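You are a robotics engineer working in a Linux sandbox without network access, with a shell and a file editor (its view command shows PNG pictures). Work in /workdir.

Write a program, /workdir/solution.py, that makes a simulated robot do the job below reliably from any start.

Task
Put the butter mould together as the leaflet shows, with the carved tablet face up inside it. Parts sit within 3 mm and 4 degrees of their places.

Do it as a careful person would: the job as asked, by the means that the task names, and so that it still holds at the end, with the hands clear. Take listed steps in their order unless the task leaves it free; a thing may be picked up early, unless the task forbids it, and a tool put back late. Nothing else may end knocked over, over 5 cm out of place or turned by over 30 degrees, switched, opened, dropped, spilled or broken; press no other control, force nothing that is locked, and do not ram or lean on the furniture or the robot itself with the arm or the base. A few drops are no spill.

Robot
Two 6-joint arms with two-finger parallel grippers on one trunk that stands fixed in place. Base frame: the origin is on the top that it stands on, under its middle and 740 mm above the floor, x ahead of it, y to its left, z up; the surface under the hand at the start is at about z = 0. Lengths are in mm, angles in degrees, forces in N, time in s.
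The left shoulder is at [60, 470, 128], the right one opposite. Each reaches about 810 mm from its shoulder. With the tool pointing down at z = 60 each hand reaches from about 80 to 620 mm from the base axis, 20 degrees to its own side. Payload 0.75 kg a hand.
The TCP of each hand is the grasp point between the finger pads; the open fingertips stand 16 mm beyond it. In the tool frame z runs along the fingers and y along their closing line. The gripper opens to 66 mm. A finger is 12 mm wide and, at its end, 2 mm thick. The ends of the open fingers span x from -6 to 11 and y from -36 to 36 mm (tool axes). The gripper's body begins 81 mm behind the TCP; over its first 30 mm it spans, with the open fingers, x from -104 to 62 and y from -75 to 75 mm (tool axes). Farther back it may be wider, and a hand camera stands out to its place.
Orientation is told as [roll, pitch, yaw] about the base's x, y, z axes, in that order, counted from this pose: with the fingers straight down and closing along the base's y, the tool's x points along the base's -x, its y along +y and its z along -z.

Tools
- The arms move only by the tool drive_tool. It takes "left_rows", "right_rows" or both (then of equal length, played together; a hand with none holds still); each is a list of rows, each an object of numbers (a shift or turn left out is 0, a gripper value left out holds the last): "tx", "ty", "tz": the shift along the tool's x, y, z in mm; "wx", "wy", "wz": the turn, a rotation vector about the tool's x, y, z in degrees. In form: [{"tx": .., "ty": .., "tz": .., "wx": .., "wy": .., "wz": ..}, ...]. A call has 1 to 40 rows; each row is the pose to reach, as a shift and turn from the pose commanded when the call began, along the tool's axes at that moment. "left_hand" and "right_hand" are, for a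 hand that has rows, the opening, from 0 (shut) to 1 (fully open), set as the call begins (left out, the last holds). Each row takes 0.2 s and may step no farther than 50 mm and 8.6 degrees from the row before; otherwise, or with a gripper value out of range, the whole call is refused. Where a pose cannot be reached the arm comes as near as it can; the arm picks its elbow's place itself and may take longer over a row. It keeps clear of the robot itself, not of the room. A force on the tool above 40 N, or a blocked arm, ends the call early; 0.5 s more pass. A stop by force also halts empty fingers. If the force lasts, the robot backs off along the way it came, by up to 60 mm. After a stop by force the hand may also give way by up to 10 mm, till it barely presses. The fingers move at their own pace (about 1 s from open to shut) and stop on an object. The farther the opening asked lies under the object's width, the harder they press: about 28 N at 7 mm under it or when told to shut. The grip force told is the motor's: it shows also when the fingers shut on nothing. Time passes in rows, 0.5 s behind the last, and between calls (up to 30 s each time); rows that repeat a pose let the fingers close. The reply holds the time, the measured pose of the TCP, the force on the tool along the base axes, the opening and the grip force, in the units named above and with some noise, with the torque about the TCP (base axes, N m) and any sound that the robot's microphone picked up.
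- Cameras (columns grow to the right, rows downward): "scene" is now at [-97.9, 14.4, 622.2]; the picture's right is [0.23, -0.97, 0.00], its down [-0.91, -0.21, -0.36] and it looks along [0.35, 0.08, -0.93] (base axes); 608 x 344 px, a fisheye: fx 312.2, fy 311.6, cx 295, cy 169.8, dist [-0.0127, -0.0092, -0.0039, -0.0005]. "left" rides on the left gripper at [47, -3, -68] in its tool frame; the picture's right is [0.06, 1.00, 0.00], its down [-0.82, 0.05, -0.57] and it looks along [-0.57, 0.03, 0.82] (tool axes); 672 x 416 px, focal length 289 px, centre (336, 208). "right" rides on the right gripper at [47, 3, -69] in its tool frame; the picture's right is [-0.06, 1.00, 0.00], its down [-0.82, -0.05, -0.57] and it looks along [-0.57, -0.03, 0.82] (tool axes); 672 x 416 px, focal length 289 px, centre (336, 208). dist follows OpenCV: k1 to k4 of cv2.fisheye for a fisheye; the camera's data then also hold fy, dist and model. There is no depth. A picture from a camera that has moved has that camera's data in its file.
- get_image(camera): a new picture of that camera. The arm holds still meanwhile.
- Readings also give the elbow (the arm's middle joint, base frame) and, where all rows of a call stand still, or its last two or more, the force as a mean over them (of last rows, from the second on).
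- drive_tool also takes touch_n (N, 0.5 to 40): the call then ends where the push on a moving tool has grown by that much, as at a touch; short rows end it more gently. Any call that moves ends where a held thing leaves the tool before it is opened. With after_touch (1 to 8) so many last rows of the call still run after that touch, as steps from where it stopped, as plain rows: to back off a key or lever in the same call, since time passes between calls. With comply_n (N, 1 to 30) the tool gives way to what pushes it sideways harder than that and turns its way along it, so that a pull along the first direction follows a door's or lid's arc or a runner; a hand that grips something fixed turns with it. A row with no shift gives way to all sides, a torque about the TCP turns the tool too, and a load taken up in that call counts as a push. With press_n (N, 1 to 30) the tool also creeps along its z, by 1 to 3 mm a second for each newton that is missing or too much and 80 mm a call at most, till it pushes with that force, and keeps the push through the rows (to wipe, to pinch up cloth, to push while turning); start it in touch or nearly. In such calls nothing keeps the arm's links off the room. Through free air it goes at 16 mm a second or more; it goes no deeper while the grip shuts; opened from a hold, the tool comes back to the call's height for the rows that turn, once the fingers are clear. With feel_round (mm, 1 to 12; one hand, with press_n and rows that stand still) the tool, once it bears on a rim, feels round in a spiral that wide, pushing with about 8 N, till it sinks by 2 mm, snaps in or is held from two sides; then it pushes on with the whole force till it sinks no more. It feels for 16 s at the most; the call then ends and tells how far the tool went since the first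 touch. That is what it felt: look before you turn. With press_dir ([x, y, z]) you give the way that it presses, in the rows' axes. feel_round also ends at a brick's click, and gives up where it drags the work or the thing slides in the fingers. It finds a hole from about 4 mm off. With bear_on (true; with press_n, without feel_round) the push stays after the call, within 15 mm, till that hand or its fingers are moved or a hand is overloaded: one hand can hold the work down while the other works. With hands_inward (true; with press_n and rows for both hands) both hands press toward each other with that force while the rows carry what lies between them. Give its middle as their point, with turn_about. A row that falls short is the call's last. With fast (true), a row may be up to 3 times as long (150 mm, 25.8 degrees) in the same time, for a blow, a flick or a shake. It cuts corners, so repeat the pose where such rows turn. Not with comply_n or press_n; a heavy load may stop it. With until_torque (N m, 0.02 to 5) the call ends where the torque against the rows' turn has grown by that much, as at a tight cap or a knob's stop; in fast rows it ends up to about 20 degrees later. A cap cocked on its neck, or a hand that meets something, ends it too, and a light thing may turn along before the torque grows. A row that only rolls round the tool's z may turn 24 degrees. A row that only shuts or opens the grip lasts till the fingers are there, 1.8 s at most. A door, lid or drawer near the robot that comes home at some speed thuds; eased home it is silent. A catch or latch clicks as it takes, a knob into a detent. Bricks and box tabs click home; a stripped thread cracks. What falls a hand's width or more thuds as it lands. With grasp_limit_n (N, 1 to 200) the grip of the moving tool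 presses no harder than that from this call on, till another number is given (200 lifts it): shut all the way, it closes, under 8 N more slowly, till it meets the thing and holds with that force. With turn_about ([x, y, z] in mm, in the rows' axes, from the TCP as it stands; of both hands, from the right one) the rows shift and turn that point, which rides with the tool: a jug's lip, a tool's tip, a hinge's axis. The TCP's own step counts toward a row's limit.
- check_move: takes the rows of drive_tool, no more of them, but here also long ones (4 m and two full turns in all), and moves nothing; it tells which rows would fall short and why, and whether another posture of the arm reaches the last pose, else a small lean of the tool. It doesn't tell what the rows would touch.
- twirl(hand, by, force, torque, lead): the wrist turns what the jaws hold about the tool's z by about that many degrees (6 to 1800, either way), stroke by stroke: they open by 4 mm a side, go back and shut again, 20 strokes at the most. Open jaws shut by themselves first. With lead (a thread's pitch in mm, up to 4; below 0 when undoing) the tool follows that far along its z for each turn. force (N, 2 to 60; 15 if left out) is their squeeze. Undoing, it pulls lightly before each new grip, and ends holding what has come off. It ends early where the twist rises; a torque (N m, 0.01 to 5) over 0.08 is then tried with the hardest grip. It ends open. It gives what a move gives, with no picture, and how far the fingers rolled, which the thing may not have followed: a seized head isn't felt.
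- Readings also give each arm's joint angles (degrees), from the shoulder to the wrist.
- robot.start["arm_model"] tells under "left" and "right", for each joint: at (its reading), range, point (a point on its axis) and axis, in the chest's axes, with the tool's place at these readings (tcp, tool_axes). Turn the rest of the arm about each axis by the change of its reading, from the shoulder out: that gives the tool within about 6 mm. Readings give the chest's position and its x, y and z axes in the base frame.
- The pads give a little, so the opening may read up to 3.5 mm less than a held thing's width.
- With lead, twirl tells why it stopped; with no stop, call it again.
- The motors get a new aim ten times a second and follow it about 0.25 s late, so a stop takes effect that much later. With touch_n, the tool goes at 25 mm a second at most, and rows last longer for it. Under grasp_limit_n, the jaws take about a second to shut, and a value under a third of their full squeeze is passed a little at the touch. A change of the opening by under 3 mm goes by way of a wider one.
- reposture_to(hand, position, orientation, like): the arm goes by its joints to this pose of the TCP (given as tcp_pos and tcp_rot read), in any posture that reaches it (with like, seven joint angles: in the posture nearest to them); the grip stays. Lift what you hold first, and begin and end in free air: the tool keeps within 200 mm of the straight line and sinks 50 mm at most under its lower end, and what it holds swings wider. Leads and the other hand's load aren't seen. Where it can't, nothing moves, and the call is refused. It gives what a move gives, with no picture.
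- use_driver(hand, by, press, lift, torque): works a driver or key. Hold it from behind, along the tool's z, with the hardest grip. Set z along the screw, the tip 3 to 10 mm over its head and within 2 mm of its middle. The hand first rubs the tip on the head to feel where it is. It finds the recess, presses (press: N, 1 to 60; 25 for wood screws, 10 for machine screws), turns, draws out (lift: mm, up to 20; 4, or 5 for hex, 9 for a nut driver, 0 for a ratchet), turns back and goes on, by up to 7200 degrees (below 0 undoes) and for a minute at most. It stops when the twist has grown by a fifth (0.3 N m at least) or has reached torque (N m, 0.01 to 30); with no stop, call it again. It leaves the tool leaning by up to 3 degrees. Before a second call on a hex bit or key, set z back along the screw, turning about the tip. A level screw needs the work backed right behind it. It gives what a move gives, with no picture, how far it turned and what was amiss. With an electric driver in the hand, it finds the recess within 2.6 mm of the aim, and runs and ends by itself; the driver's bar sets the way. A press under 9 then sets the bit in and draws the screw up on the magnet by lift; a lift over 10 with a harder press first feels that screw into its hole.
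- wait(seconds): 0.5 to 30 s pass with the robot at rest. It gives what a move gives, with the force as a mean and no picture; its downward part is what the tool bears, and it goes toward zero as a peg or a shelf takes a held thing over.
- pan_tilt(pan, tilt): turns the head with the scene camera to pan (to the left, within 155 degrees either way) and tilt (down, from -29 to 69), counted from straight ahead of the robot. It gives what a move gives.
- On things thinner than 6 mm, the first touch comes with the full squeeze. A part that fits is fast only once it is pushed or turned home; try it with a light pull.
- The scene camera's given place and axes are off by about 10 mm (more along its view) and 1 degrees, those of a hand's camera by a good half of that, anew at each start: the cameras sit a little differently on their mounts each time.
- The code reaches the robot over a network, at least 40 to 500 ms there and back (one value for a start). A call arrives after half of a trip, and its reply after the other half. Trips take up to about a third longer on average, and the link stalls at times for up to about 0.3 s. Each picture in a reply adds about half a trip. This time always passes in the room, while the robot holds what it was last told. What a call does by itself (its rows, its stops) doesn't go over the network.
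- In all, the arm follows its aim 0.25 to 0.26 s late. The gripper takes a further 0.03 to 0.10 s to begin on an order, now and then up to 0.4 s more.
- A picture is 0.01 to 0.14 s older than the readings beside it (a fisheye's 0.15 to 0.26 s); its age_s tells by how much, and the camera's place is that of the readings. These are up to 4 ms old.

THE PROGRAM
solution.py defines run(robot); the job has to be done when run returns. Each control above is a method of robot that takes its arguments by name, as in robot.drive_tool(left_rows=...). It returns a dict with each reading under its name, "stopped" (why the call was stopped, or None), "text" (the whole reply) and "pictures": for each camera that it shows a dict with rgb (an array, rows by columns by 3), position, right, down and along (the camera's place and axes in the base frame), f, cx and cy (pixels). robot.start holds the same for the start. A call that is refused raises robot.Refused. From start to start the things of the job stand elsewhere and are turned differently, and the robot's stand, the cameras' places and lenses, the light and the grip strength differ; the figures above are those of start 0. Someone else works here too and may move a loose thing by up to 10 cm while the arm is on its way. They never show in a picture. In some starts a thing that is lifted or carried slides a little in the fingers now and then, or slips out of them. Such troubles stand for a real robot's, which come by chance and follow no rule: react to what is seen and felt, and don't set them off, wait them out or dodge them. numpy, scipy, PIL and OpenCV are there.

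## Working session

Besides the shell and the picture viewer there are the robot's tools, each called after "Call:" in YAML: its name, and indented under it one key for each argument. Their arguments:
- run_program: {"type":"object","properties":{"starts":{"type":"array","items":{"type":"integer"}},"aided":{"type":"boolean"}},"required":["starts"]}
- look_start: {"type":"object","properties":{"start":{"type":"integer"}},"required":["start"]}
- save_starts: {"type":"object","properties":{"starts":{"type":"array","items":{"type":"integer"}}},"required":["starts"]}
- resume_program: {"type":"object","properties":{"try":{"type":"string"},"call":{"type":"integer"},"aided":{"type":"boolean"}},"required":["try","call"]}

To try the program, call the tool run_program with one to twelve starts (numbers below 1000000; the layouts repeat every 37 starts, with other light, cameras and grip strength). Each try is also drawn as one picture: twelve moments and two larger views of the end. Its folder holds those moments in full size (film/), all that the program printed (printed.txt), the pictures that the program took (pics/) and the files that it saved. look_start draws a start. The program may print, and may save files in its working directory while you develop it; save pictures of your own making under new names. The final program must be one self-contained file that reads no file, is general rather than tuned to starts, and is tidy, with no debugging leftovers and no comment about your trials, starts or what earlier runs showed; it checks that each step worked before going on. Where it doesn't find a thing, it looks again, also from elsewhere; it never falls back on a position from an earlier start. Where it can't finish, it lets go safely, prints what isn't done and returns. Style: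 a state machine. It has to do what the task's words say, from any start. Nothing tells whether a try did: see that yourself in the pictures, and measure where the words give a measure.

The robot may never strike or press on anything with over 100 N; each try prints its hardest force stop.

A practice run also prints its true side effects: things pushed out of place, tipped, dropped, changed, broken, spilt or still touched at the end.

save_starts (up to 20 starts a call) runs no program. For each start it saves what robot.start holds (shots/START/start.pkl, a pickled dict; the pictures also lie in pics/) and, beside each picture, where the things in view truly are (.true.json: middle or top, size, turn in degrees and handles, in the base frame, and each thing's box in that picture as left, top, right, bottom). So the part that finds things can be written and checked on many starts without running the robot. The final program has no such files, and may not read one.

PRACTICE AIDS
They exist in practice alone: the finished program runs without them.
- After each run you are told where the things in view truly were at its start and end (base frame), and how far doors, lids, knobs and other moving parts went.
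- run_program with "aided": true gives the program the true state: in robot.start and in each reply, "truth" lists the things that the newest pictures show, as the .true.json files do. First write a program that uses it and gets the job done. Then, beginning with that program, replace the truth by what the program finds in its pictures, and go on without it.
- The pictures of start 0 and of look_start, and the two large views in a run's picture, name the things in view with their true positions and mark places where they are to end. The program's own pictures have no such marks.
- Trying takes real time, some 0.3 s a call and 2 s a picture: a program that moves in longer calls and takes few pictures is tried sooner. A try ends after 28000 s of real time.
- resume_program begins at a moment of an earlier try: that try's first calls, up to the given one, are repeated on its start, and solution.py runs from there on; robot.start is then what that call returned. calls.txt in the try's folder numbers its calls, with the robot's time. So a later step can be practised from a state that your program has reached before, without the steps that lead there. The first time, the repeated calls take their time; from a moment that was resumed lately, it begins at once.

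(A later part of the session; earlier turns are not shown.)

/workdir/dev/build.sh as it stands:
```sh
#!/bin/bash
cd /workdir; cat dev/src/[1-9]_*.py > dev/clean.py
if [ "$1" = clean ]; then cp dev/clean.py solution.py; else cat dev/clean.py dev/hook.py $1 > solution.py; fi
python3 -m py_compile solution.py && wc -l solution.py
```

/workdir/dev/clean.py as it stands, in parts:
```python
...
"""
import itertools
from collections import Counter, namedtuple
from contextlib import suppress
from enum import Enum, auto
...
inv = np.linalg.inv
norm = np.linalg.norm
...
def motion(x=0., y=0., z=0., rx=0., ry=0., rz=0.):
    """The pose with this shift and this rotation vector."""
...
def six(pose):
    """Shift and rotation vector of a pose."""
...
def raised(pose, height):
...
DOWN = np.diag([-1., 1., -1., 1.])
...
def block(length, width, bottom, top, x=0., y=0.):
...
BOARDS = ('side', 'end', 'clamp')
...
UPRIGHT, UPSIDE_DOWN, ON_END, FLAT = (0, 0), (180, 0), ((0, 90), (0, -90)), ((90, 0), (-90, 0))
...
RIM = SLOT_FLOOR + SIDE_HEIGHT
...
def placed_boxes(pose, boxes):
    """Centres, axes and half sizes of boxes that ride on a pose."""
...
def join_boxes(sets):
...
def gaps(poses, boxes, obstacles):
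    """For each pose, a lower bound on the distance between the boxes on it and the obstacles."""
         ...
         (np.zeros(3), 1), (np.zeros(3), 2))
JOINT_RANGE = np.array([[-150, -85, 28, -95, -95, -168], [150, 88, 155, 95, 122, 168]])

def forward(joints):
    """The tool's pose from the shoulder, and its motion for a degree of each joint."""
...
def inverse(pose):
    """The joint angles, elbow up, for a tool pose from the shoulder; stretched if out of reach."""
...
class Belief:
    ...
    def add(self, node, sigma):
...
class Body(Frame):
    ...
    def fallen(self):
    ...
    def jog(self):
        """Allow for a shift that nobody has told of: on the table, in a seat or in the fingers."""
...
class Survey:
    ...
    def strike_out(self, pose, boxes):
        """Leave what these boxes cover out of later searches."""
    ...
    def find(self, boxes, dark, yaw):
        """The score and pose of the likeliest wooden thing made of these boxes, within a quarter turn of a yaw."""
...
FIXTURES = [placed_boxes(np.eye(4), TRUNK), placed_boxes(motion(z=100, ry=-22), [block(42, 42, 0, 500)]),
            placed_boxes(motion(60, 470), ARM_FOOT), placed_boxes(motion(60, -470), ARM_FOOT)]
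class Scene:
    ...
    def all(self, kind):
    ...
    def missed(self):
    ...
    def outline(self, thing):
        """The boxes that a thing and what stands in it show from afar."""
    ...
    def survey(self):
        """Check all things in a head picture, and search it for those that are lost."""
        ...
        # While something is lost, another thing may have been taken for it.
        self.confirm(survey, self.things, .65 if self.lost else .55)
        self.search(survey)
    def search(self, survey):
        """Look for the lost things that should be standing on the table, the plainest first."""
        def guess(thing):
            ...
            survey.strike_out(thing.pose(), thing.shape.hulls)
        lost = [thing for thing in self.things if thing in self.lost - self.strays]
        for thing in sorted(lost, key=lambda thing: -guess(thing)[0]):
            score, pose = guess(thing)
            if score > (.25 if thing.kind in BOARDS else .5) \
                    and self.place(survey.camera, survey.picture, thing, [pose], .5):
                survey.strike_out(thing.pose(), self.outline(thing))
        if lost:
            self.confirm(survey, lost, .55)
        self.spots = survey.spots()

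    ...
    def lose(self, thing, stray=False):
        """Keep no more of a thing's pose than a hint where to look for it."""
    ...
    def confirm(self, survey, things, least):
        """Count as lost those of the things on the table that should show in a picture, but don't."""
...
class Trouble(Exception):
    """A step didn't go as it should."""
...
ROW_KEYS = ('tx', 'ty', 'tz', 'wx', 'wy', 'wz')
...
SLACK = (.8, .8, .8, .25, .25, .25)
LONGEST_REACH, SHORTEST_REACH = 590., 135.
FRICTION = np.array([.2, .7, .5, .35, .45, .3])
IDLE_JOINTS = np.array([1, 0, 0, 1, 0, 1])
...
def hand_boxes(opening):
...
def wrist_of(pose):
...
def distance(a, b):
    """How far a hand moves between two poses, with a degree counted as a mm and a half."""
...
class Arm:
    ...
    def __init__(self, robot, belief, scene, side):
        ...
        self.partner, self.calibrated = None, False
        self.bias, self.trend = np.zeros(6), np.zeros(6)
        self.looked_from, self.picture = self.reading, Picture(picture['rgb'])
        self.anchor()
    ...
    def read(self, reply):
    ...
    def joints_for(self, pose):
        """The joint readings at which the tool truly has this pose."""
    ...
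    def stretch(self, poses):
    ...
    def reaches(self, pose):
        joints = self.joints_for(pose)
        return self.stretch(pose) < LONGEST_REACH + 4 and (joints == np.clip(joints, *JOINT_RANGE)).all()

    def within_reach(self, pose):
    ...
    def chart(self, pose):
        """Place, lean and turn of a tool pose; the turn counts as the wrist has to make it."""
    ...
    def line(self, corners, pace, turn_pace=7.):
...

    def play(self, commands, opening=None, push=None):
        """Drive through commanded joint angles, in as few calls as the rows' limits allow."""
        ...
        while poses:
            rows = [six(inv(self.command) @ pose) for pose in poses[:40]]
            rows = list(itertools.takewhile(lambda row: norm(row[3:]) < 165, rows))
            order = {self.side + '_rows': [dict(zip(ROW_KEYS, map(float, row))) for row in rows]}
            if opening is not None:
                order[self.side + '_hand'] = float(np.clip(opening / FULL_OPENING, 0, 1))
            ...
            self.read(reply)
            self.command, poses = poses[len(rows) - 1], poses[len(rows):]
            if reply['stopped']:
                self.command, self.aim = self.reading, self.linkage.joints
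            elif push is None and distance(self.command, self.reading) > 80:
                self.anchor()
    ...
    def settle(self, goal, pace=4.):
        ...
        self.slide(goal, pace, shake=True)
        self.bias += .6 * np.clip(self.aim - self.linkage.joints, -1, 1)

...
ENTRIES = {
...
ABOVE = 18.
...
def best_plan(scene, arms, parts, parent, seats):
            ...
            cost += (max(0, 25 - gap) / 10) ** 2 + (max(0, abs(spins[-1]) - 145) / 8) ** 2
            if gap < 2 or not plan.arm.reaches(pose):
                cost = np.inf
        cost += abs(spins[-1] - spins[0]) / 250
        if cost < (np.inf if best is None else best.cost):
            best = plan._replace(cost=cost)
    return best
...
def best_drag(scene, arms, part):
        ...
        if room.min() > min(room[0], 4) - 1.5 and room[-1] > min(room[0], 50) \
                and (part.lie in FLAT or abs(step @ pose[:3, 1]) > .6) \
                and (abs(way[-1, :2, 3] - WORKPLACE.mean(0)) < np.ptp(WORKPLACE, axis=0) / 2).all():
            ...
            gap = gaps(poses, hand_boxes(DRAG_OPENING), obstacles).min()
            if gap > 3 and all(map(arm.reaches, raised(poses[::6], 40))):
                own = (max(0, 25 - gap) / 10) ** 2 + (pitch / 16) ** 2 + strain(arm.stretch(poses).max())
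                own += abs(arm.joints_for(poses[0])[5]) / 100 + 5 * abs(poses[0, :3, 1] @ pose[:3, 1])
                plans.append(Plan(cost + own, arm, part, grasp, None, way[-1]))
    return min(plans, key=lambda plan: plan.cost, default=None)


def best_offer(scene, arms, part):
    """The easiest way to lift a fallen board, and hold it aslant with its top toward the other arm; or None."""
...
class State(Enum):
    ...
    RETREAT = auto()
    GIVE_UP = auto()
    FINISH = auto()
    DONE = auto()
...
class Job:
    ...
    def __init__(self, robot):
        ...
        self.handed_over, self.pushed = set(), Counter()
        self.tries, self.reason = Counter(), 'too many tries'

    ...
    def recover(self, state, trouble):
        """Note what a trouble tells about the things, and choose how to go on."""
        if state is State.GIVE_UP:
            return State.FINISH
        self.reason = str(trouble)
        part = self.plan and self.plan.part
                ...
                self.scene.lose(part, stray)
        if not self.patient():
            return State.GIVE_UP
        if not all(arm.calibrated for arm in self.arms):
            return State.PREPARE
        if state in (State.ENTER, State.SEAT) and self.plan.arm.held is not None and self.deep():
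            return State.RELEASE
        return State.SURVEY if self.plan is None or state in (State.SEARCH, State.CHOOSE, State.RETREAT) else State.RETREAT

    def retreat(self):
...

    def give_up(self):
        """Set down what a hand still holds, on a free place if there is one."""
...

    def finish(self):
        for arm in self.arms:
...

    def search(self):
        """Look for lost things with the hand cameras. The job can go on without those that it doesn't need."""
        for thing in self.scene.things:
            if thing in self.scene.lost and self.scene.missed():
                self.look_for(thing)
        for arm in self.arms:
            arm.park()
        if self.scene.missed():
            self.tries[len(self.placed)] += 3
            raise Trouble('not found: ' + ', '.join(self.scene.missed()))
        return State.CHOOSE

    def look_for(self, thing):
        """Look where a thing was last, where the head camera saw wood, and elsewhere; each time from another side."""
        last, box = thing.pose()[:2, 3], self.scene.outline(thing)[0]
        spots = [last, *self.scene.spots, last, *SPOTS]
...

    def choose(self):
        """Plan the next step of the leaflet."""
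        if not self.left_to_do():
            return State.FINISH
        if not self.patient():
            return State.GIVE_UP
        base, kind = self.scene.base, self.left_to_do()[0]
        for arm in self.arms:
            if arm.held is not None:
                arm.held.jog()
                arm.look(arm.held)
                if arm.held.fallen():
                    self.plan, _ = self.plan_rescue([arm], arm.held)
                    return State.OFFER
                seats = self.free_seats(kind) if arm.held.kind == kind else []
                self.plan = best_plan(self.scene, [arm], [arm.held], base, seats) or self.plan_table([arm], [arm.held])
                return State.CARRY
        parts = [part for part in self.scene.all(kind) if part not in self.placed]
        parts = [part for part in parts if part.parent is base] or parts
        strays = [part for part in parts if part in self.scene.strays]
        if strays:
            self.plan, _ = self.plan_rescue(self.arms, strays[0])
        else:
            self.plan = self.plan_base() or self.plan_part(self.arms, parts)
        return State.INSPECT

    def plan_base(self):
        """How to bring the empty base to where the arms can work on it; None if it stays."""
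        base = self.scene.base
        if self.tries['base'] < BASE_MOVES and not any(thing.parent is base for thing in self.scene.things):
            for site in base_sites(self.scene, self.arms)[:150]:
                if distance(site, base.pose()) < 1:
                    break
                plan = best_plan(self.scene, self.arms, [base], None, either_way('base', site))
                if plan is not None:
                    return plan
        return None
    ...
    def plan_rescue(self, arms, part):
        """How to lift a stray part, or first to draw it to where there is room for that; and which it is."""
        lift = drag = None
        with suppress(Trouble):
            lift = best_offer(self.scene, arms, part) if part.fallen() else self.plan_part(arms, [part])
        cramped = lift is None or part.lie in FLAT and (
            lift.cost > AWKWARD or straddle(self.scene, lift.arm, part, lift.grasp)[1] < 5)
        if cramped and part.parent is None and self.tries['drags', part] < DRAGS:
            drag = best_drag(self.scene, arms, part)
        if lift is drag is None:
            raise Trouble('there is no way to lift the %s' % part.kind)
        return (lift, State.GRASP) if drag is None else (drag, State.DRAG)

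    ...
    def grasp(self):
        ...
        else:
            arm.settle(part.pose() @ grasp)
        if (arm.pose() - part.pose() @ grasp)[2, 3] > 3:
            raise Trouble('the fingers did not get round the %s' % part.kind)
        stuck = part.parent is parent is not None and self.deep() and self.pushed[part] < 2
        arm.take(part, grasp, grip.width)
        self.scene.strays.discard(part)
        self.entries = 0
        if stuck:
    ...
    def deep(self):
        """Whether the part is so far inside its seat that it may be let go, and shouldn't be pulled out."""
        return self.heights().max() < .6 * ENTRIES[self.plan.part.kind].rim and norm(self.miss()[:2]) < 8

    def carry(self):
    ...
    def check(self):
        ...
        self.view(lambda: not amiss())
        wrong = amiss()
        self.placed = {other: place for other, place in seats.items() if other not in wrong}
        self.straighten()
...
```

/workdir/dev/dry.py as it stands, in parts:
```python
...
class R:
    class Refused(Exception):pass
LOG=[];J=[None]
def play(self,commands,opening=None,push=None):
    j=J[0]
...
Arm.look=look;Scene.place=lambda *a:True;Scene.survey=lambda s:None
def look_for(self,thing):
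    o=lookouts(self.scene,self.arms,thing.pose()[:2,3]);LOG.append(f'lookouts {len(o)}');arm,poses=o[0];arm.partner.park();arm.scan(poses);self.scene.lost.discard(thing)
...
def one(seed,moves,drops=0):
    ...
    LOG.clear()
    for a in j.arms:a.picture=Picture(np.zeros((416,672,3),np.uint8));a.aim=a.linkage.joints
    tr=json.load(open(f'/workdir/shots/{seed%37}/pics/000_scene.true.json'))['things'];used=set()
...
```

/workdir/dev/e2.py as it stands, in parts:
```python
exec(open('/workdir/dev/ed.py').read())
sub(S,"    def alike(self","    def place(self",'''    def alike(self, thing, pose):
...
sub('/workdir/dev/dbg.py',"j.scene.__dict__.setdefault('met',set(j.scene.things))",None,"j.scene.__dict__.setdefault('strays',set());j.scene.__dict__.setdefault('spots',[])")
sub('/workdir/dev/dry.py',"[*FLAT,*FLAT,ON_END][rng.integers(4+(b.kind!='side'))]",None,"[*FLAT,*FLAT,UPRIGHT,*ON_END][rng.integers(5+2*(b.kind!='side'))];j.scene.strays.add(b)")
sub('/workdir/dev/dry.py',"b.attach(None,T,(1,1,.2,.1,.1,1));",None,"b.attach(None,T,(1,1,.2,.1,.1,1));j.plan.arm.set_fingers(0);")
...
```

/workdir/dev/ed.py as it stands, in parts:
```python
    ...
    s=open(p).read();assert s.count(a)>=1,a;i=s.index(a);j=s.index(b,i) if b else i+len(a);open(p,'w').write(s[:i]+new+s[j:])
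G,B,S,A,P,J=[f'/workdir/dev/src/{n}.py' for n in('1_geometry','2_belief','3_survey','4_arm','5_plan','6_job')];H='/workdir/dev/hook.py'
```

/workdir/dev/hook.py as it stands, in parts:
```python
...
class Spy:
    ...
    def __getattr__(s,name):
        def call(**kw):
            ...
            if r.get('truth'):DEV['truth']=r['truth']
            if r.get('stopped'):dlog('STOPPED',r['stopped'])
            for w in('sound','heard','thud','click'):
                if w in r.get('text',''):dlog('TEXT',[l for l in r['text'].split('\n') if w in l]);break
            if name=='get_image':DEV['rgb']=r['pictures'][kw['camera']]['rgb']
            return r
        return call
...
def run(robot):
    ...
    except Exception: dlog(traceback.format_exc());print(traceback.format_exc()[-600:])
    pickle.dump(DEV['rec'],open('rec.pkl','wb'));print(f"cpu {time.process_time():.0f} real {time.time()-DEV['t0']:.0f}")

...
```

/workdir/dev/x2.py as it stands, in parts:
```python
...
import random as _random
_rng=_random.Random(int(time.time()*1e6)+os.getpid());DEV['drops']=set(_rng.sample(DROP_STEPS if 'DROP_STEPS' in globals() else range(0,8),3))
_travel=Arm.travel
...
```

```bash
cd /workdir; cat runs/031_start111/printed.txt | cut -c1-150 | head -12;  W=170 dev/lg.sh 031 111 100 800 | grep  "DROP\|PLACE\|plan\|RECOVER" | head -30
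```

```text
90s GRASP tablet the tablet is not where it was seen
196s CARRY side the side slipped from the fingers
206s DROPPED side from 71: [148, 231, 30] tilt 72 z [11, 49] lost 1
752s CHOOSE side there is no way to lift the side
752s CHOOSE side there is no way to lift the side
752s CHOOSE side there is no way to lift the side
752s CHOOSE side there is no way to lift the side
752s CHOOSE side there is no way to lift the side
Not in place: side, side, end, end, clamp, clamp, rammer (there is no way to lift the side).
cpu 211 real 1435
[ 100] plan right tablet cost 0.6 grasp [-9. 0. 24. 0. 0. 0.] at [ 422. -450. 0.] seat [ 0. 0. 21. 0. 0. 0.]
[ 106] plan right tablet cost 0.6 grasp [-9. 0. 24. 0. 0. 0.] at [ 422. -451. -0.] seat [ 0. 0. 21. 0. 0. 0.]
[ 166] plan left side cost 1.2 grasp [-20. 0. 52. 0. -8. 0.] at [166. 256. 6.] seat [ 0. 33. 19. 0. 0. 180.]
[ 172] plan left side cost 1.2 grasp [-20. 0. 52. 0. -8. 0.] at [167. 255. 6.] seat [ 0. 33. 19. 0. 0. 180.]
[ 194] DROP side 3 11 [171. 234. 71.]
[ 196] RECOVER call 93 left side w 0.1 Trouble('the side slipped from the fingers')
[ 206] DROPPED side from 71: [148.0, 231.0, 30.0] tilt 72 z [11.0, 49.0] lost 1
[ 219] PLACE side False merits [0.47 0.32 0.31 0.38] centre [174. 234. 102.] up [-0.01 -0.01 1. ] (-90, 0) true ([148.0, 231.0, 30.0], 72)
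[ 275] PLACE side False merits [0.34 0.24 0.2 0.3 ] centre [174. 234. 102.] up [-0.01 -0.01 1. ] (-90, 0) true ([148.0, 231.0, 30.0], 72)
[ 294] PLACE side True merits [0.99 0.97 0.65 0.72] centre [149. 232. 29.] up [0.03 0.95 0.3 ] (90, 0) true ([148.0, 231.0, 30.0], 72)
[ 308] plan left side cost 6.7 grasp [ 0. 23. 32. -66. 68. 70.] at [177. 234. 20.] seat [290. 299. 20. 55. -56. -75.]
[ 315] PLACE side True merits [0.95 0.96 0.54 0.77] centre [147. 233. 31.] up [-0.02 -0.95 0.32] (-90, 0) true ([148.0, 231.0, 30.0], 72)
[ 315] plan left side cost 6.7 grasp [ -1. -23. 32. 69. 66. -71.] at [177. 234. 21.] seat [290. 299. 21. -56. -55. 79.]
[ 383] PLACE side True merits [0.91 0.88 0.68 0.67] centre [151. 239. 28.] up [0.04 0.96 0.27] (90, 0) true ([148.0, 231.0, 30.0], 72)
[ 400] plan left side cost 6.6 grasp [ 0. 23. 36. -56. 57. 76.] at [178. 234. 21.] seat [291. 299. 21. 56. -57. -75.]
[ 407] PLACE side True merits [0.96 0.94 0.7 0.83] centre [147. 234. 30.] up [0.02 0.95 0.3 ] (90, 0) true ([148.0, 231.0, 30.0], 72)
[ 407] plan left side cost 6.9 grasp [ 1. 23. 32. -67. 69. 69.] at [178. 235. 21.] seat [290. 300. 21. 55. -56. -75.]
[ 488] PLACE side False merits [0.47 0.34 0.54 0.52] centre [260. 300. 31.] up [0.02 0.95 0.3 ] (90, 0) true ([148.0, 231.0, 30.0], 72)
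[ 574] PLACE side True merits [0.68 0.52 0.85 0.88] centre [150. 235. 29.] up [0.03 0.94 0.33] (90, 0) true ([148.0, 231.0, 30.0], 72)
[ 586] plan left side cost 6.9 grasp [ 0. 23. 36. -56. 57. 76.] at [178. 234. 21.] seat [291. 299. 21. 56. -57. -76.]
[ 594] PLACE side True merits [0.96 0.95 0.69 0.81] centre [148. 234. 30.] up [0.02 0.95 0.3 ] (90, 0) true ([148.0, 231.0, 30.0], 72)
[ 594] plan left side cost 6.9 grasp [ 1. 23. 32. -67. 69. 69.] at [178. 235. 21.] seat [304. 268. 21. 56. -57. -75.]
[ 674] PLACE side False merits [0.41 0.45 0.47 0.35] centre [273. 268. 31.] up [0.02 0.95 0.3 ] (-90, 0) true ([148.0, 231.0, 30.0], 73)
[ 740] PLACE side True merits [0.53 0.7 0.91 0.9 ] centre [149. 235. 31.] up [0.02 0.95 0.32] (90, 0) true ([148.0, 231.0, 30.0], 73)
[ 752] RECOVER call 278 left side w 65.8 Trouble('there is no way to lift the side')
[ 752] RECOVER call 279 left side w 65.8 Trouble('there is no way to lift the side')
[ 752] RECOVER call 280 left side w 65.8 Trouble('there is no way to lift the side')
[ 752] RECOVER call 281 left side w 65.8 Trouble('there is no way to lift the side')
[ 752] RECOVER call 282 left side w 65.8 Trouble('there is no way to lift the side')
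[ 752] plan left side cost 6.9 grasp [ 1. 23. 32. -67. 69. 69.] at [178. 235. 21.] seat [304. 268. 21. 56. -57. -75.]
```

```bash
cd /workdir; cat > dev/t_keep.py <<'E'
exec(open('/workdir/dev/env.py').read())
import re
rows=[]
for f in glob.glob('/workdir/runs/033_*/out.pkl'):
  for s,op,b,z,yaw,pitch,roll,t in pickle.load(open(f,'rb')):
    m=re.search(r'\(row (\d+): ([^;]*);',t)
    if m and (int(m[1])<4 or 'body' not in m[2]):continue
    r=300-6*(int(m[1])-3) if m else 80
    pose=motion(60,470*s,rz=b)@motion(r,0,z,rz=yaw)@motion(ry=pitch)@motion(rx=roll)@DOWN
    q=inverse(inv(motion(60,470*s,128))@pose)
    g=gaps([pose],hand_boxes(op),join_boxes(FIXTURES))[0]
    rows.append((z,yaw*s,pitch,r,norm(wrist_of(pose)[:2]-[60,470*s]),g,q[2],op,bool(m)))
A=np.array(rows);print(len(A))
for z0,z1 in((0,25),(25,50),(50,100),(100,150),(150,200)):
  for y0,y1 in ((0,30),(30,70),(70,110),(110,150)):
    k=(A[:,0]>=z0)&(A[:,0]<z1)&(abs(A[:,1])>=y0)&(abs(A[:,1])<y1)&(abs(A[:,2])<9)
    if k.any():print(z0,y0,k.sum(),'r',np.percentile(A[k,3],[0,50,100]),'gap',np.percentile(A[k,5],[0,50,100]).round(),'elbow',np.percentile(A[k,6],[0,50,100]).round())
k=A[:,8]>0
for g in (25,30,35,40,45,50):
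  for e in (135,138,141,144):print(g,e,((A[k,5]>g)&(A[k,6]<e)).sum(),end=' | ')
  print()
E
python3 dev/t_keep.py
```

```text
1242
0 0 38 r [132. 150. 180.] gap [-18.   6.  28.] elbow [155. 158. 162.]
0 30 44 r [144. 162. 192.] gap [-0. 15. 35.] elbow [151. 155. 160.]
0 70 60 r [138. 180. 198.] gap [-4. 22. 44.] elbow [149. 154. 160.]
0 110 42 r [144. 162. 192.] gap [-19.   8.  29.] elbow [152. 156. 159.]
25 0 42 r [126. 138. 156.] gap [-19.  -0.  22.] elbow [154. 157. 162.]
25 30 57 r [132. 156. 180.] gap [-3. 15. 32.] elbow [149. 154. 159.]
25 70 66 r [144. 162. 192.] gap [-6. 12. 47.] elbow [147. 154. 161.]
25 110 51 r [138. 162. 180.] gap [-22.  14.  29.] elbow [148. 153. 158.]
50 0 20 r [114. 123. 138.] gap [-26. -15.   8.] elbow [150. 155. 158.]
50 30 37 r [120. 144. 162.] gap [-21.   3.  22.] elbow [146. 152. 157.]
50 70 25 r [ 96. 144. 162.] gap [-33.   2.  23.] elbow [146. 152. 155.]
50 110 20 r [120. 138. 174.] gap [-18.  -5.   7.] elbow [149. 154. 157.]
100 0 19 r [ 80.  80. 114.] gap [-18.  -9.   2.] elbow [146. 151. 155.]
100 30 22 r [ 80.  80. 102.] gap [-30. -23.  -6.] elbow [145. 148. 154.]
100 70 27 r [ 80.  80. 126.] gap [-35. -25.  -9.] elbow [144. 148. 153.]
100 110 17 r [80. 80. 96.] gap [-31. -21. -10.] elbow [145. 149. 154.]
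150 0 17 r [80. 80. 80.] gap [-14.   7.  16.] elbow [135. 140. 147.]
150 30 32 r [80. 80. 80.] gap [-18.  -2.  14.] elbow [136. 140. 145.]
150 70 29 r [80. 80. 80.] gap [-23.  -7.  13.] elbow [135. 141. 146.]
150 110 14 r [80. 80. 80.] gap [-16.   0.  12.] elbow [136. 140. 145.]
25 135 0 | 25 138 0 | 25 141 0 | 25 144 2 | 
30 135 0 | 30 138 0 | 30 141 0 | 30 144 0 | 
35 135 0 | 35 138 0 | 35 141 0 | 35 144 0 | 
40 135 0 | 40 138 0 | 40 141 0 | 40 144 0 | 
45 135 0 | 45 138 0 | 45 141 0 | 45 144 0 | 
50 135 0 | 50 138 0 | 50 141 0 | 50 144 0 | 
```

```bash
cd /workdir; python3 - <<'E'
import pickle
s=pickle.load(open('shots/7/start.pkl','rb'))
m=s['arm_model']['right']
print([ (j.get('range')) for j in (m['joints'] if 'joints' in m else m)] if not isinstance(m,dict) or 'joints' in m else m)
E
cat > dev/x5.py <<'E'

def run(robot):
    job=Job(robot);arm=job.arms[1];s=-1
    arm.follow(arm.line([arm.chart(arm.pose()),arm.chart(raised(arm.pose(),60)),arm.chart(motion(330,400*s,250)@DOWN)],42))
    b,z,yaw=20,10,80
    poses=[motion(60,470*s,rz=b)@motion(r,0,z,rz=yaw)@DOWN for r in np.arange(230,130,-3.)]
    rows=[dict(zip(ROW_KEYS,map(float,six(inv(arm.command)@p)))) for p in [raised(poses[0],60)]+poses]
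    for opening in (66,20):
        arm.set_fingers(opening)
        for kw in ({},{'right_hand':1.},{'right_hand':.3}):
            try:r=robot.check_move(right_rows=rows,**kw);print(opening,kw,r['text'][r['text'].find('(row'):][:80],list(r)[:6])
            except Exception as e:print(opening,kw,repr(e)[:200])
    # trunk
    for yaw in (0,90,180):
      for z in (10,80):
        poses=[motion(x,-x*.5,z,rz=yaw)@DOWN for x in np.arange(200,20,-5.)]
        rows=[dict(zip(ROW_KEYS,map(float,six(inv(arm.command)@p)))) for p in [motion(250,-250,200,rz=yaw/2)@DOWN,raised(poses[0],60)]+poses]
        t=robot.check_move(right_rows=rows)['text'];import re;m=re.search(r'\(row (\d+)',t)
        if m:p=poses[int(m[1])-3];print(yaw,z,p[:3,3],gaps([p],hand_boxes(20),join_boxes(FIXTURES)),t[t.find('(row'):][:60])
        else:print(yaw,z,'free')
E
dev/build.sh dev/x5.py
```

```text
{'at': [39.07, 1.27, 0.0, 83.51, -0.01, 95.92, 38.91], 'range': [[-175.0, 175.0], [-104.0, 70.0], [0.0, 0.0], [2.0, 178.0], [-175.0, 175.0], [-105.0, 126.0], [-175.0, 175.0]], 'point': [[60.0, -470.0, -48.0], [60.0, -470.0, 0.0], [60.0, -470.0, 0.0], [111.4, -428.3, 298.6], [266.0, -302.8, 316.8], [343.3, -240.0, 325.9], [342.4, -240.8, 221.2]], 'axis': [[0.0, 0.0, 1.0], [-0.6302, 0.7764, 0.0], [0.0, 0.0, 0.0], [-0.6302, 0.7764, 0.0], [0.7732, 0.6276, 0.0909], [-0.6302, 0.7764, -0.0001], [-0.0095, -0.0078, -0.9999]], 'slides': [False, False, False, False, False, False, False], 'tcp': [341.5, -241.6, 126.2], 'tool_axes': [[-1.0, -0.002, 0.0087], [-0.002, 1.0, -0.0078], [-0.0087, -0.0078, -0.9999]]}
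2422 solution.py
```

Call:
run_program:
  starts: [7]
  aided: true

```text
start 7: the program ran to its end; ended at 13 s after 21 calls; force stops 0; side effects: none; picture: runs/034_start7/film.png
truly, at the start (base frame, mm): butter mould base middle [226.0, -44.0, 14.0], turned -145.0 degrees; carved tablet middle [225.0, -429.0, 9.0], turned -91.0 degrees; grooved side middle [151.0, 226.0, 38.0], turned -87.0 degrees; end board middle [402.0, 296.0, 34.0], turned -89.0 degrees; wooden clamp middle [376.0, -499.0, 23.0], turned -28.0 degrees; grooved side middle [207.0, 229.0, 38.0], turned -87.0 degrees; end board middle [405.0, 200.0, 34.0], turned -89.0 degrees; wooden clamp middle [319.0, -241.0, 23.0], turned 99.0 degrees; butter rammer middle [457.0, -302.0, 32.0], turned -99.0 degrees; leaflet middle [591.0, 10.0, 133.0], turned -96.0 degrees; end holder middle [404.0, 248.0, 8.0], turned -89.0 degrees; side holder middle [179.0, 228.0, 8.0], turned -87.0 degrees
truly, at the end (base frame, mm): butter mould base middle [226.0, -44.0, 14.0], turned -145.0 degrees; carved tablet middle [225.0, -429.0, 9.0], turned -91.0 degrees; grooved side middle [151.0, 226.0, 38.0], turned -87.0 degrees; end board middle [402.0, 296.0, 34.0], turned -89.0 degrees; wooden clamp middle [376.0, -499.0, 23.0], turned -28.0 degrees; grooved side middle [207.0, 229.0, 38.0], turned -87.0 degrees; end board middle [405.0, 200.0, 34.0], turned -89.0 degrees; wooden clamp middle [319.0, -241.0, 23.0], turned 99.0 degrees; butter rammer middle [457.0, -302.0, 32.0], turned -99.0 degrees; leaflet middle [591.0, 10.0, 133.0], turned -96.0 degrees; end holder middle [404.0, 248.0, 8.0], turned -89.0 degrees; side holder middle [179.0, 228.0, 8.0], turned -87.0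 degrees
66 {} (row 17: the arm would meet the robot's body; short by 5.0 mm and 0.0 degrees; n ['stopped', 'text', 'right hand would fall short', 'truth', 'pictures']
66 {'right_hand': 1.0} (row 17: the arm would meet the robot's body; short by 5.0 mm and 0.0 degrees; n ['stopped', 'text', 'right hand would fall short', 'truth', 'pictures']
66 {'right_hand': 0.3} (row 17: the arm would meet the robot's body; short by 5.0 mm and 0.0 degrees; n ['stopped', 'text', 'right hand would fall short', 'truth', 'pictures']
20 {} (row 17: the arm would meet the robot's body; short by 5.0 mm and 0.0 degrees; n ['stopped', 'text', 'right hand would fall short', 'truth', 'pictures']
20 {'right_hand': 1.0} (row 17: the arm would meet the robot's body; short by 5.0 mm and 0.0 degrees; n ['stopped', 'text', 'right hand would fall short', 'truth', 'pictures']
20 {'right_hand': 0.3} (row 17: the arm would meet the robot's body; short by 5.0 mm and 0.0 degrees; n ['stopped', 'text', 'right hand would fall short', 'truth', 'pictures']
0 10 [ 70. -35.  10.] [-18.] (row 29: the arm would meet the robot's body; short by 8.0 m
0 80 [ 45.  -22.5  80. ] [-23.5] (row 34: the arm would meet the robot's body; short by 8.0 m
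90 10 [ 85.  -42.5  10. ] [-16.] (row 26: the arm would meet the robot's body; short by 7.0 m
90 80 [ 60. -30.  80.] [-12.06] (row 31: the arm would meet the robot's body; short by 8.0 m
180 10 [ 80. -40.  10.] [-19.] (row 27: the arm would meet the robot's body; short by 6.0 m
180 80 [ 75.  -37.5  80. ] [-19.5] (row 28: the arm would meet the robot's body; short by 8.0 m
```

```bash
cd /workdir; sed -n '/^class Body/,/^class Camera/p' dev/src/2_belief.py; python3 - <<'E'
import pickle,glob,numpy as np
np.set_printoptions(precision=1,suppress=True)
for f in sorted(glob.glob('runs/030_*/rec.pkl'))[:8]:
    r=pickle.load(open(f,'rb'));print(f[5:17],np.abs([x['bias'] for x in r]).max(0))
E
cat runs/031_start109/printed.txt | cut -c1-150 | head -12;  W=170 dev/lg.sh 031 109 100 500 p | grep  "DROP\|PLACE\|plan\|RECOVER\|HEAD\|LOCATE" | head -30
```

```text
class Body(Frame):
    """A thing on the table."""

    def __init__(self, belief, kind, parent, value, sigma):
        super().__init__(belief, parent, value, sigma)
        self.kind, self.shape = kind, SHAPES[kind]
        self.lie, self.grooves = UPRIGHT, 0.

    def fallen(self):
        return self.lie != UPRIGHT

    def rest(self):
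        return self.shape.resting(self.lie)

    def footprint(self):
        return self.pose() @ inv(self.rest())

    def lay(self, pose):
        """Take it to be near this pose: resting on the table if it all but does, or else on other things."""
        self.lie = max((UPRIGHT, UPSIDE_DOWN) + ON_END + FLAT, key=lambda lie: motion(0, 0, 0, *lie)[2] @ pose[2])
        self.grooves = 0.
        foot = pose @ inv(self.rest())
        resting = planar(*foot[:2, 3], heading(foot[:, 0])) @ self.rest()
        if norm(apply(pose - resting, corners_of(self.shape.bounds)), axis=1).max() < 6:
            self.attach(None, resting, ON_TABLE, inv(self.rest()))
        else:
            self.attach(None, pose, (3, 3, 3, 4, 4, 4), motion(*self.shape.bounds.mean(0)))

    def swivel(self, angle, slide):
        """Allow for a held part having turned about the line between the finger pads."""
        angle *= {'rammer': 2.5, 'clamp': 1.7}.get(self.kind, 1)
        self.loosen((slide, slide / 5, slide, angle / 10, angle, angle / 10), inv(self.value) @ motion(z=7))

    def jog(self):
        """Allow for a shift that nobody has told of: on the table, in a seat or in the fingers."""
        if self.parent is None:
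            self.loosen((8, 8, 0, 0, 0, 4), inv(self.rest()))
        elif isinstance(self.parent, Body):
            self.loosen((2, 2, 4, 4, 3, 2))
            self.parent.jog()
        else:
            self.loosen((0, 0, 6, 0, 0, 0))
            self.swivel(2.5 if self.kind == 'end' else 6, 1.5)


class Linkage:
    """An arm from shoulder to tool, at its joint readings plus their unknown errors."""

    def __init__(self, belief, shoulder):
        self.root = Frame(belief, None, shoulder, (4, 4, 4, .4, .4, .4))
        self.errors = Offsets(belief, (2, 2.5, 2.5, 3, 3, 3))
        self.joints = np.zeros(6)

    def pose(self):
        return self.root.pose() @ forward(self.joints + self.errors.value)[0]

    def twists(self):
        out = self.root.twists()
        out[:, self.errors.index] += adjoint(self.root.pose()) @ forward(self.joints + self.errors.value)[1]
        return out


class Camera(Frame):
030_start100 [0.2 0.3 0.4 0.3 0.5 0.3]
030_start101 [0.2 0.3 0.5 0.2 0.5 0.2]
030_start102 [0.2 0.3 0.5 0.2 0.5 0.4]
030_start103 [0.2 0.2 0.4 0.3 0.5 0.3]
030_start104 [0.3 0.4 0.5 0.4 0.5 0.4]
030_start105 [0.2 0.2 0.4 0.4 0.5 0.4]
030_start106 [0.3 0.3 0.5 0.3 0.6 0.4]
030_start107 [0.1 0.3 0.6 0.5 0.6 0.5]
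94s CARRY tablet the tablet slipped from the fingers
102s DROPPED tablet from 59: [216, -151, 9] tilt 0 z [0, 18] lost 1
224s CARRY side the side slipped from the fingers
233s DROPPED side from 113: [335, 322, 23] tilt 90 z [16, 30] lost 2
454s SEARCH side not found: end, end
637s SEARCH side not found: end, end
834s SEARCH side not found: end, end
1089s SEARCH side not found: end, end
Not in place: side, side, end, end, clamp, clamp, rammer (not found: end, end).
cpu 369 real 2017
[ 102] HEAD 10 call 61 (0.2s) base:429/0.99 sh:202/0.74 eh:123/0.86 ramm:98/0.86 clam:80/0.96 clam:83/0.83 side:143/0.67 side:146/0.65 end:44/0.77 end:41/0.76
[ 102] DROPPED tablet from 59: [216.0, -151.0, 9.0] tilt 0 z [0.0, 18.0] lost 1
[ 113] LOCATE 21958 (array([ 211., -156., 15.]), array([ 0. , 0.01, -1. ])) 3.2s
[ 113] PLACE tablet True merits [1. 1.] centre [ 211. -157. 9.] up [0. 0. 1.] (0, 0) true ([216.0, -151.0, 9.0], 0)
[ 122] plan right tablet cost 0.5 grasp [ 9. -0. 24. 0. -0. 180.] at [ 213. -157. 0.] seat [ 0. 0. 21. 0. 0. 180.]
[ 127] PLACE tablet True merits [1. 1.] centre [ 212. -156. 9.] up [0. 0. 1.] (0, 0) true ([216.0, -151.0, 9.0], 0)
[ 129] plan right tablet cost 0.5 grasp [ 9. -0. 24. 0. -0. 180.] at [ 213. -156. 0.] seat [ 0. 0. 21. 0. 0. 180.]
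[ 193] HEAD 27 call 110 (0.2s) base:365/0.99 sh:204/0.71 eh:123/0.86 ramm:98/0.86 tabl:99/0.96 clam:81/0.92 clam:83/0.85 side:143/0.68 side:146/0.66 end:44/0.73 end:43/0.
[ 193] plan left side cost 1.8 grasp [-20. 0. 52. 0. -8. 0.] at [311. 339. 6.] seat [ 0. -33. 19. 0. 0. 0.]
[ 198] plan left side cost 1.5 grasp [-20. 0. 52. 0. -8. 0.] at [312. 339. 6.] seat [ 0. 33. 19. 0. 0. 180.]
[ 223] DROP side 4 17 [302. 318. 113.]
[ 224] RECOVER call 125 left side w 0.0 Trouble('the side slipped from the fingers')
[ 233] HEAD 30 call 130 (0.2s) base:365/0.99 sh:267/0.59 eh:128/0.59 ramm:98/0.86 tabl:99/0.94 clam:83/0.96 clam:83/0.83 side:119/0.79 end:44/0.77 end:41/0.66
[ 233] HEAD 31 call 130 (0.5s) base:365/0.99 sh:267/0.61 eh:129/0.26 ramm:98/0.86 tabl:100/0.93 clam:83/0.96 clam:83/0.83 side:120/0.78 end:44/0.32 end:42/0.37
[ 233] DROPPED side from 113: [335.0, 322.0, 23.0] tilt 90 z [16.0, 30.0] lost 2
[ 240] HEAD 32 call 133 (0.2s) base:365/0.99 sh:267/0.58 ramm:98/0.86 tabl:100/0.99 clam:83/0.96 clam:83/0.86 side:120/0.83
[ 240] HEAD 33 call 133 (0.3s) base:365/0.99 sh:267/0.59 eh:129/0.21 ramm:98/0.86 tabl:100/0.99 clam:83/0.96 clam:83/0.86 side:120/0.83 end:44/0.34 end:42/0.36
[ 248] HEAD 34 call 136 (0.1s) base:365/0.99 sh:267/0.60 ramm:98/0.86 tabl:100/0.94 clam:83/0.96 clam:83/0.83 side:120/0.81
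[ 248] HEAD 35 call 136 (0.3s) base:365/0.99 sh:267/0.62 eh:130/0.23 ramm:98/0.86 tabl:100/0.94 clam:83/0.96 clam:83/0.83 side:120/0.81 end:44/0.30 end:42/0.40
[ 260] LOCATE 49089 (array([334., 314., 20.]), array([-0.01, 0.01, 1. ])) 3.1s
[ 260] PLACE end holder False merits [0.27 0.26] centre [368. 302. 8.] up [ 0. -0. 1.] (0, 0) true ([390.0, 320.0, 8.0], 0)
[ 275] LOCATE 46749 (array([348., 316., 21.]), array([ 0.02, 0.01, -1. ])) 3.3s
[ 288] LOCATE 37972 (array([343., 317., 21.]), array([-0.01, -0. , 1. ])) 2.7s
[ 288] PLACE end holder False merits [0.13 0.14] centre [368. 302. 8.] up [ 0. -0. 1.] (0, 0) true ([390.0, 320.0, 8.0], 0)
[ 302] LOCATE 40618 (array([339., 315., 22.]), array([-0. , 0.03, 1. ])) 3.2s
[ 318] LOCATE 44263 (array([339., 314., 22.]), array([ 0. , -0.02, -1. ])) 3.2s
[ 318] PLACE end holder False merits [0.19 0.2 ] centre [368. 302. 8.] up [ 0. -0. 1.] (0, 0) true ([390.0, 320.0, 8.0], 0)
[ 337] LOCATE 38250 (array([333., 318., 22.]), array([-0.01, -0. , 1. ])) 3.2s
[ 337] PLACE end holder False merits [0.32 0.32] centre [368. 302. 8.] up [ 0. -0. 1.] (0, 0) true ([390.0, 320.0, 8.0], 0)
[ 355] LOCATE 47447 (array([366., 319., 21.]), array([-0.03, -0.12, -0.99])) 3.1s
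```

```bash
cd /workdir; cat dev/ed.py; cat > /tmp/e1.py <<'E'
exec(open('/workdir/dev/ed.py').read())
def rep(path, old, new):
    s=open(path).read(); assert s.count(old)==1,(s.count(old),old); open(path,'w').write(s.replace(old,new))
rep(G,"import itertools\n","import itertools\nimport re\n")
rep(G,"[150, 88, 155, 95, 122, 168]","[150, 68, 163, 95, 122, 168]")
rep(A,"""        self.bias, self.trend = np.zeros(6), np.zeros(6)
""","""        self.bias, self.trend, self.leeways = np.zeros(6), np.zeros(6), {}
""")
rep(A,"""        return self.stretch(pose) < LONGEST_REACH + 4 and (joints == np.clip(joints, *JOINT_RANGE)).all()
""","""        return self.stretch(pose) < LONGEST_REACH + 4 and (joints == np.clip(joints, *JOINT_RANGE)).all() \\
            and self.leeway(pose) > 0

    def leeway(self, pose):
        \"\"\"How much nearer to the arm's foot than at this pose the robot would let the hand go, up to 12 mm.\"\"\"
        joints = self.joints_for(pose)
        key = joints.round(1).tobytes()
        if joints[2] > FOLDED_ELBOW and pose[2, 3] < 150 and key not in self.leeways:
            toward = (self.shoulder - pose)[:2, 3] / norm((self.shoulder - pose)[:2, 3])
            way = list(np.linspace(self.linkage.joints, self.joints_for(motion(*toward * -60, 150) @ pose), 7))
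            way += [self.joints_for(motion(*toward * nearer) @ pose) for nearer in (0, 4, 8, 12)]
            rows = self.rows([self.shoulder @ forward(joints + self.lead(joints, 0))[0] for joints in way])
            short = re.search(r'\\(row (\\d+)', self.robot.check_move(**rows)['text'])
            self.leeways[key] = 12 + 4 * (int(short[1]) - len(way) - 1) if short else 12
        return self.leeways.get(key, 12)
""")
rep(A,"""LONGEST_REACH, SHORTEST_REACH = 590., 135.
""","""LONGEST_REACH, SHORTEST_REACH, FOLDED_ELBOW = 590., 135., 141.
""")
rep(A,"""    def play(self, commands""","""    def rows(self, poses):
        steps = (six(inv(self.command) @ pose).tolist() for pose in poses)
        return {self.side + '_rows': [dict(zip(ROW_KEYS, step)) for step in steps]}

    def play(self, commands""")
rep(A,"""            rows = [six(inv(self.command) @ pose) for pose in poses[:40]]
            rows = list(itertools.takewhile(lambda row: norm(row[3:]) < 165, rows))
            order = {self.side + '_rows': [dict(zip(ROW_KEYS, map(float, row))) for row in rows]}
""","""            batch = list(itertools.takewhile(lambda pose: norm(six(inv(self.command) @ pose)[3:]) < 165, poses[:40]))
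            order = self.rows(batch)
""")
rep(A,"poses[len(rows) - 1], poses[len(rows):]","batch[-1], poses[len(batch):]")
rep(A,"elif push is None and distance(self.command, self.reading) > 80:","elif push is None and ('out of reach' in reply['text'] or distance(self.command, self.reading) > 80):")
rep(A,"self.bias += .6 * np.clip(self.aim - self.linkage.joints, -1, 1)","self.bias = np.clip(self.bias + .6 * np.clip(self.aim - self.linkage.joints, -1, 1), -1, 1)")
rep(P,"""            if gap < 2 or not plan.arm.reaches(pose):
                cost = np.inf
""","""            if gap < 2 or not plan.arm.reaches(pose):
                cost = np.inf
                break
            cost += ((12 - plan.arm.leeway(pose)) / 4) ** 2
""")
rep(P,"""            if gap > 3 and all(map(arm.reaches, raised(poses[::6], 40))):
""","""            if gap > 3:
""")
rep(P,"""    return min(plans, key=lambda plan: plan.cost, default=None)


def best_offer""","""    return next((plan for plan in sorted(plans, key=lambda plan: plan.cost) if all(
        plan.arm.reaches(raised(place @ plan.grasp, height)) for place in (pose, plan.seat) for height in (0, 40))), None)


def best_offer""")
rep(P,"(part.lie in FLAT or abs(step @ pose[:3, 1]) > .6)","(part.lie in FLAT or part.kind not in BOARDS or abs(step @ pose[:3, 1]) > .6)")
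rep(B,"""    def rest(self):
""","""    def stands(self):
        \"\"\"Whether it stands square in a seat or on the table itself.\"\"\"
        return self.parent is not None or self.value[2, 2] > .998 and self.value[2, 3] < 3

    def rest(self):
""")
rep(S,".65 if self.lost else .55",".65 if self.lost - self.strays else .55")
rep(S,"""        lost = [thing for thing in self.things if thing in self.lost - self.strays]
        for thing in sorted(lost, key=lambda thing: -guess(thing)[0]):
            score, pose = guess(thing)
            if score > (.25 if thing.kind in BOARDS else .5) \\
                    and self.place(survey.camera, survey.picture, thing, [pose], .5):
                survey.strike_out(thing.pose(), self.outline(thing))
        if lost:
            self.confirm(survey, lost, .55)
""","""        hints = {thing: thing.pose() for thing in self.things if thing in self.lost - self.strays}
        for thing in sorted(hints, key=lambda thing: -guess(thing)[0]):
            score, pose = guess(thing)
            if score > (.25 if thing.kind in BOARDS else .5) \\
                    and self.place(survey.camera, survey.picture, thing, [pose], .5):
                survey.strike_out(thing.pose(), self.outline(thing))
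        if hints:
            self.confirm(survey, hints, .55)
        for thing in self.lost.intersection(hints):
            thing.value = hints[thing]
""")
rep(J,"    GIVE_UP = auto()\n","    PUT_DOWN = auto()\n")
rep(J,"""        if state is State.GIVE_UP:
            return State.FINISH
        self.reason""","""        self.reason""")
rep(J,"""        if not self.patient():
            return State.GIVE_UP
        if not all(arm.calibrated for arm in self.arms):
            return State.PREPARE
""","""        if not self.patient():
            return State.FINISH if state is State.PUT_DOWN else State.PUT_DOWN
        if not all(arm.calibrated for arm in self.arms):
            return State.PREPARE
        if isinstance(trouble, Missing) and state is State.CHOOSE:
            return State.PUT_DOWN
""")
rep(J,"""        return State.SURVEY if self.plan is None or state in (State.SEARCH, State.CHOOSE, State.RETREAT) else State.RETREAT
""","""        idle = self.plan is None or state in (State.SEARCH, State.CHOOSE, State.RETREAT)
        return State.SURVEY if idle else State.RETREAT
""")
sub(J,"    def give_up(self):","    def finish(self):",'''    def put_down(self):
        """Lower what a hand holds till it touches, on a free place if there is one, however it hangs in the fingers."""
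        for arm in self.arms:
            if arm.held is not None:
                with suppress(Trouble, self.robot.Refused):
                    self.plan = self.plan_table([arm], [arm.held])
                    arm.travel(self.tool_for(2 * ABOVE))
                for _ in range(4):
                    arm.press([arm.pose()] * 25, 3)
                part, arm.held = arm.held, None
                self.scene.lose(part, stray=True)
                arm.set_fingers(grip_of(part).opening)
                arm.rise(60)
        return State.SURVEY if self.patient() else State.FINISH

''')
sub(J,"    def search(self):","    def look_for(self",'''    def search(self):
        """Look for lost things with the hand cameras; strays first, as they may hide others from the head."""
        for thing in sorted(self.scene.things, key=lambda thing: thing not in self.scene.strays):
            if thing in self.scene.lost and self.scene.missed():
                self.look_for(thing)
                for arm in self.arms:
                    arm.park()
                if self.scene.lost - self.scene.strays:
                    self.scene.survey()
        if self.scene.missed():
            self.tries[len(self.placed)] += 3
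            raise Trouble('not found: ' + ', '.join(self.scene.missed()))
        return State.CHOOSE

''')
sub(J,"    def choose(self):","    def plan_base(self):",'''    def choose(self):
        """Plan the next step of the leaflet. Of two like parts a stray comes last, unless it lies on the mould."""
        if not self.left_to_do():
            return State.FINISH
        if not self.patient():
            return State.PUT_DOWN
        base, kind = self.scene.base, self.left_to_do()[0]
        for arm in self.arms:
            if arm.held is not None:
                return self.go_on(arm, kind)
        parts = [part for part in self.scene.all(kind) if part not in self.placed]
        mould = placed_boxes(base.pose(), [block(216, 124, 0, RIM)])
        parts = [part for part in parts if gaps([part.pose()], part.shape.hulls, mould)[0] < 5] or parts
        tidy = [part for part in parts if part not in self.scene.strays]
        with suppress(Trouble):
            if tidy:
                self.plan = self.plan_base() or self.plan_part(self.arms, tidy)
                return State.INSPECT
        part = min(parts, key=lambda part: (part in tidy, self.tries['drags', part]))
        self.plan, _ = self.plan_rescue(self.arms, part)
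        self.scene.strays.add(part)
        return State.INSPECT

    def go_on(self, arm, kind):
        """Plan anew for the part that a hand still holds."""
        part = arm.held
        part.jog()
        arm.look(part)
        if part.fallen():
            self.plan, _ = self.plan_rescue([arm], part)
            return State.OFFER
        seats = self.free_seats(kind) if part.kind == kind and part not in self.scene.strays else []
        self.plan = best_plan(self.scene, [arm], [part], self.scene.base, seats) or self.plan_table([arm], [part])
        return State.CARRY

''')
rep(J,"""        \"\"\"How to lift a stray part, or first to draw it to where there is room for that; and which it is.\"\"\"
        lift = drag = None
        with suppress(Trouble):
            lift = best_offer(self.scene, arms, part) if part.fallen() else self.plan_part(arms, [part])
""","""        \"\"\"How to lift a stray part, or first to draw it to where there is room for that; and which it is.

        It is fitted only once it has been seen standing square, which shows surely which way round it is.
        \"\"\"
        lift = drag = None
        with suppress(Trouble):
            if part.fallen():
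                lift = best_offer(self.scene, arms, part)
            else:
                lift = (self.plan_part if part.stands() else self.plan_table)(arms, [part])
""")
rep(J,"""            arm.settle(part.pose() @ grasp)
        if (arm""","""            arm.slide(part.pose() @ grasp, 4., shake=True)
        if (arm""")
rep(J,"""            arm.settle(part.pose() @ grasp)
            arm.take(""","""            arm.slide(part.pose() @ grasp, 4., shake=True)
            arm.take(""")
rep(J,"""        arm.take(part, grasp, grip.width)
        self.scene.strays.discard(part)
""","""        if part.stands():
            self.scene.strays.discard(part)
        arm.take(part, grasp, grip.width)
""")
rep(J,"""        return self.heights().max() < .6 * ENTRIES[self.plan.part.kind].rim and norm(self.miss()[:2]) < 8
""","""        kind, miss = self.plan.part.kind, self.miss()
        beside_grooves = kind == 'end' and miss[2] > 6 and abs(miss[1]) > 2.3
        return self.heights().max() < .6 * ENTRIES[kind].rim and norm(miss[:2]) < 8 and not beside_grooves
""")
rep(J,"""        wrong = amiss()
""","""        wrong = [part] if part in amiss() else amiss()
""")
rep('/workdir/dev/hook.py',"""            if r.get('stopped'):dlog('STOPPED',r['stopped'])
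""","""            if r.get('stopped'):dlog('STOPPED',r['stopped'])
            if 'out of reach' in r.get('text',''):dlog('SHORT',name,[l for l in r['text'].split('\\n') if 'out of reach' in l]);print(f"{DEV['clock']:.0f}s SHORT",DEV.get('state'))
            if name=='check_move':DEV['checks']=DEV.get('checks',0)+1;dlog('    n CHECK_MOVE',r['text'][:90])
""")
rep('/workdir/dev/hook.py',"""print(f"cpu {time.process_time():.0f} real""","""print(f"checks {DEV.get('checks',0)} cpu {time.process_time():.0f} real""")
rep('/workdir/dev/dry.py',"""    class Refused(Exception):pass
""","""    class Refused(Exception):pass
    def check_move(s,**kw):LOG.append('check_move');return {'text':''}
""")
rep('/workdir/dev/dry.py',"for a in j.arms:a.picture=","for a in j.arms:a.leeways={};a.picture=")
E
python3 /tmp/e1.py && dev/build.sh && grep -n "GIVE_UP\|give_up" dev/src/*.py dev/*.py | grep -v "solution_\|clean" | head; OMP_NUM_THREADS=1 python3 dev/dry.py 7 8 & OMP_NUM_THREADS=1 python3 /workdir/dev/dry.py 36 37 0 2; wait
```

```text
def sub(p,a,b,new):
    s=open(p).read();assert s.count(a)>=1,a;i=s.index(a);j=s.index(b,i) if b else i+len(a);open(p,'w').write(s[:i]+new+s[j:])
G,B,S,A,P,J=[f'/workdir/dev/src/{n}.py' for n in('1_geometry','2_belief','3_survey','4_arm','5_plan','6_job')];H='/workdir/dev/hook.py'
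2453 solution.py
7 OK t1 s2 sT2 s4 e1 e2 c1 c1 r1 | check_move x24; few seat end 40
36 OK bT0 t1 s2 s2 e1 e4 c1 c3 cT0 cT3 c5 r1 | check_move x27; few seat end 40; DROP clamp (0, -90) [ 384. -280. -123.] gap 37; lookouts 4; DROP clamp (-90, 0) [400. 204.  12.] gap 5; lookouts 3
```

```bash
cd /workdir; cat > /tmp/e2.py <<'E'
exec(open('/workdir/dev/ed.py').read())
def rep(path, old, new):
    s=open(path).read(); assert s.count(old)==1,(s.count(old),old); open(path,'w').write(s.replace(old,new))
rep(G,"import re\n","")
sub(A,"            way = list(np.linspace(self.linkage.joints","        return self.leeways.get",'''            way = list(np.linspace(self.linkage.joints, self.joints_for(motion(*toward * -60, 150) @ pose), 7)[1:])
            way += [self.joints_for(motion(*toward * nearer) @ pose) for nearer in (0, 4, 8, 12)]
            rows = self.rows([self.shoulder @ forward(joints + self.lead(joints, 0))[0] for joints in way])
            short = self.robot.check_move(**rows)['text'].partition('(')[0].replace(',', ' ').split()
            self.leeways[key] = 12 - 4 * sum(str(len(way) - back) in short for back in range(4))
''')
E
python3 /tmp/e2.py; echo '
def rep(path, old, new):
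    s=open(path).read(); assert s.count(old)==1,(s.count(old),old); open(path,"w").write(s.replace(old,new))' >> dev/ed.py
python3 - <<'E'
import json,numpy as np
out=[]
for s in range(37):
    tr=json.load(open(f'/workdir/shots/{s}/pics/000_scene.true.json'))['things']
    d=[(round(np.hypot(t['centre'][0]-60,abs(t['centre'][1])-470)),t['name']) for t in tr if 'holder' not in t['name']]
    out.append((min(d),s))
for o in sorted(out)[:14]:print(o, [n for n in range(120,240) if n%37==o[1]][:2])
E
sed -i 's/else range(0,8),3))/else range(0,8),2))/' dev/x2.py; dev/build.sh dev/x2.py
```

```text
((150, 'wooden clamp'), 23) [134, 171]
((151, 'wooden clamp'), 36) [147, 184]
((156, 'wooden clamp'), 3) [151, 188]
((164, 'grooved side'), 20) [131, 168]
((170, 'carved tablet'), 7) [155, 192]
((173, 'carved tablet'), 11) [122, 159]
((174, 'grooved side'), 10) [121, 158]
((176, 'wooden clamp'), 24) [135, 172]
((185, 'grooved side'), 1) [149, 186]
((189, 'grooved side'), 28) [139, 176]
((192, 'grooved side'), 2) [150, 187]
((194, 'grooved side'), 27) [138, 175]
((198, 'carved tablet'), 25) [136, 173]
((198, 'grooved side'), 14) [125, 162]
2475 solution.py
```

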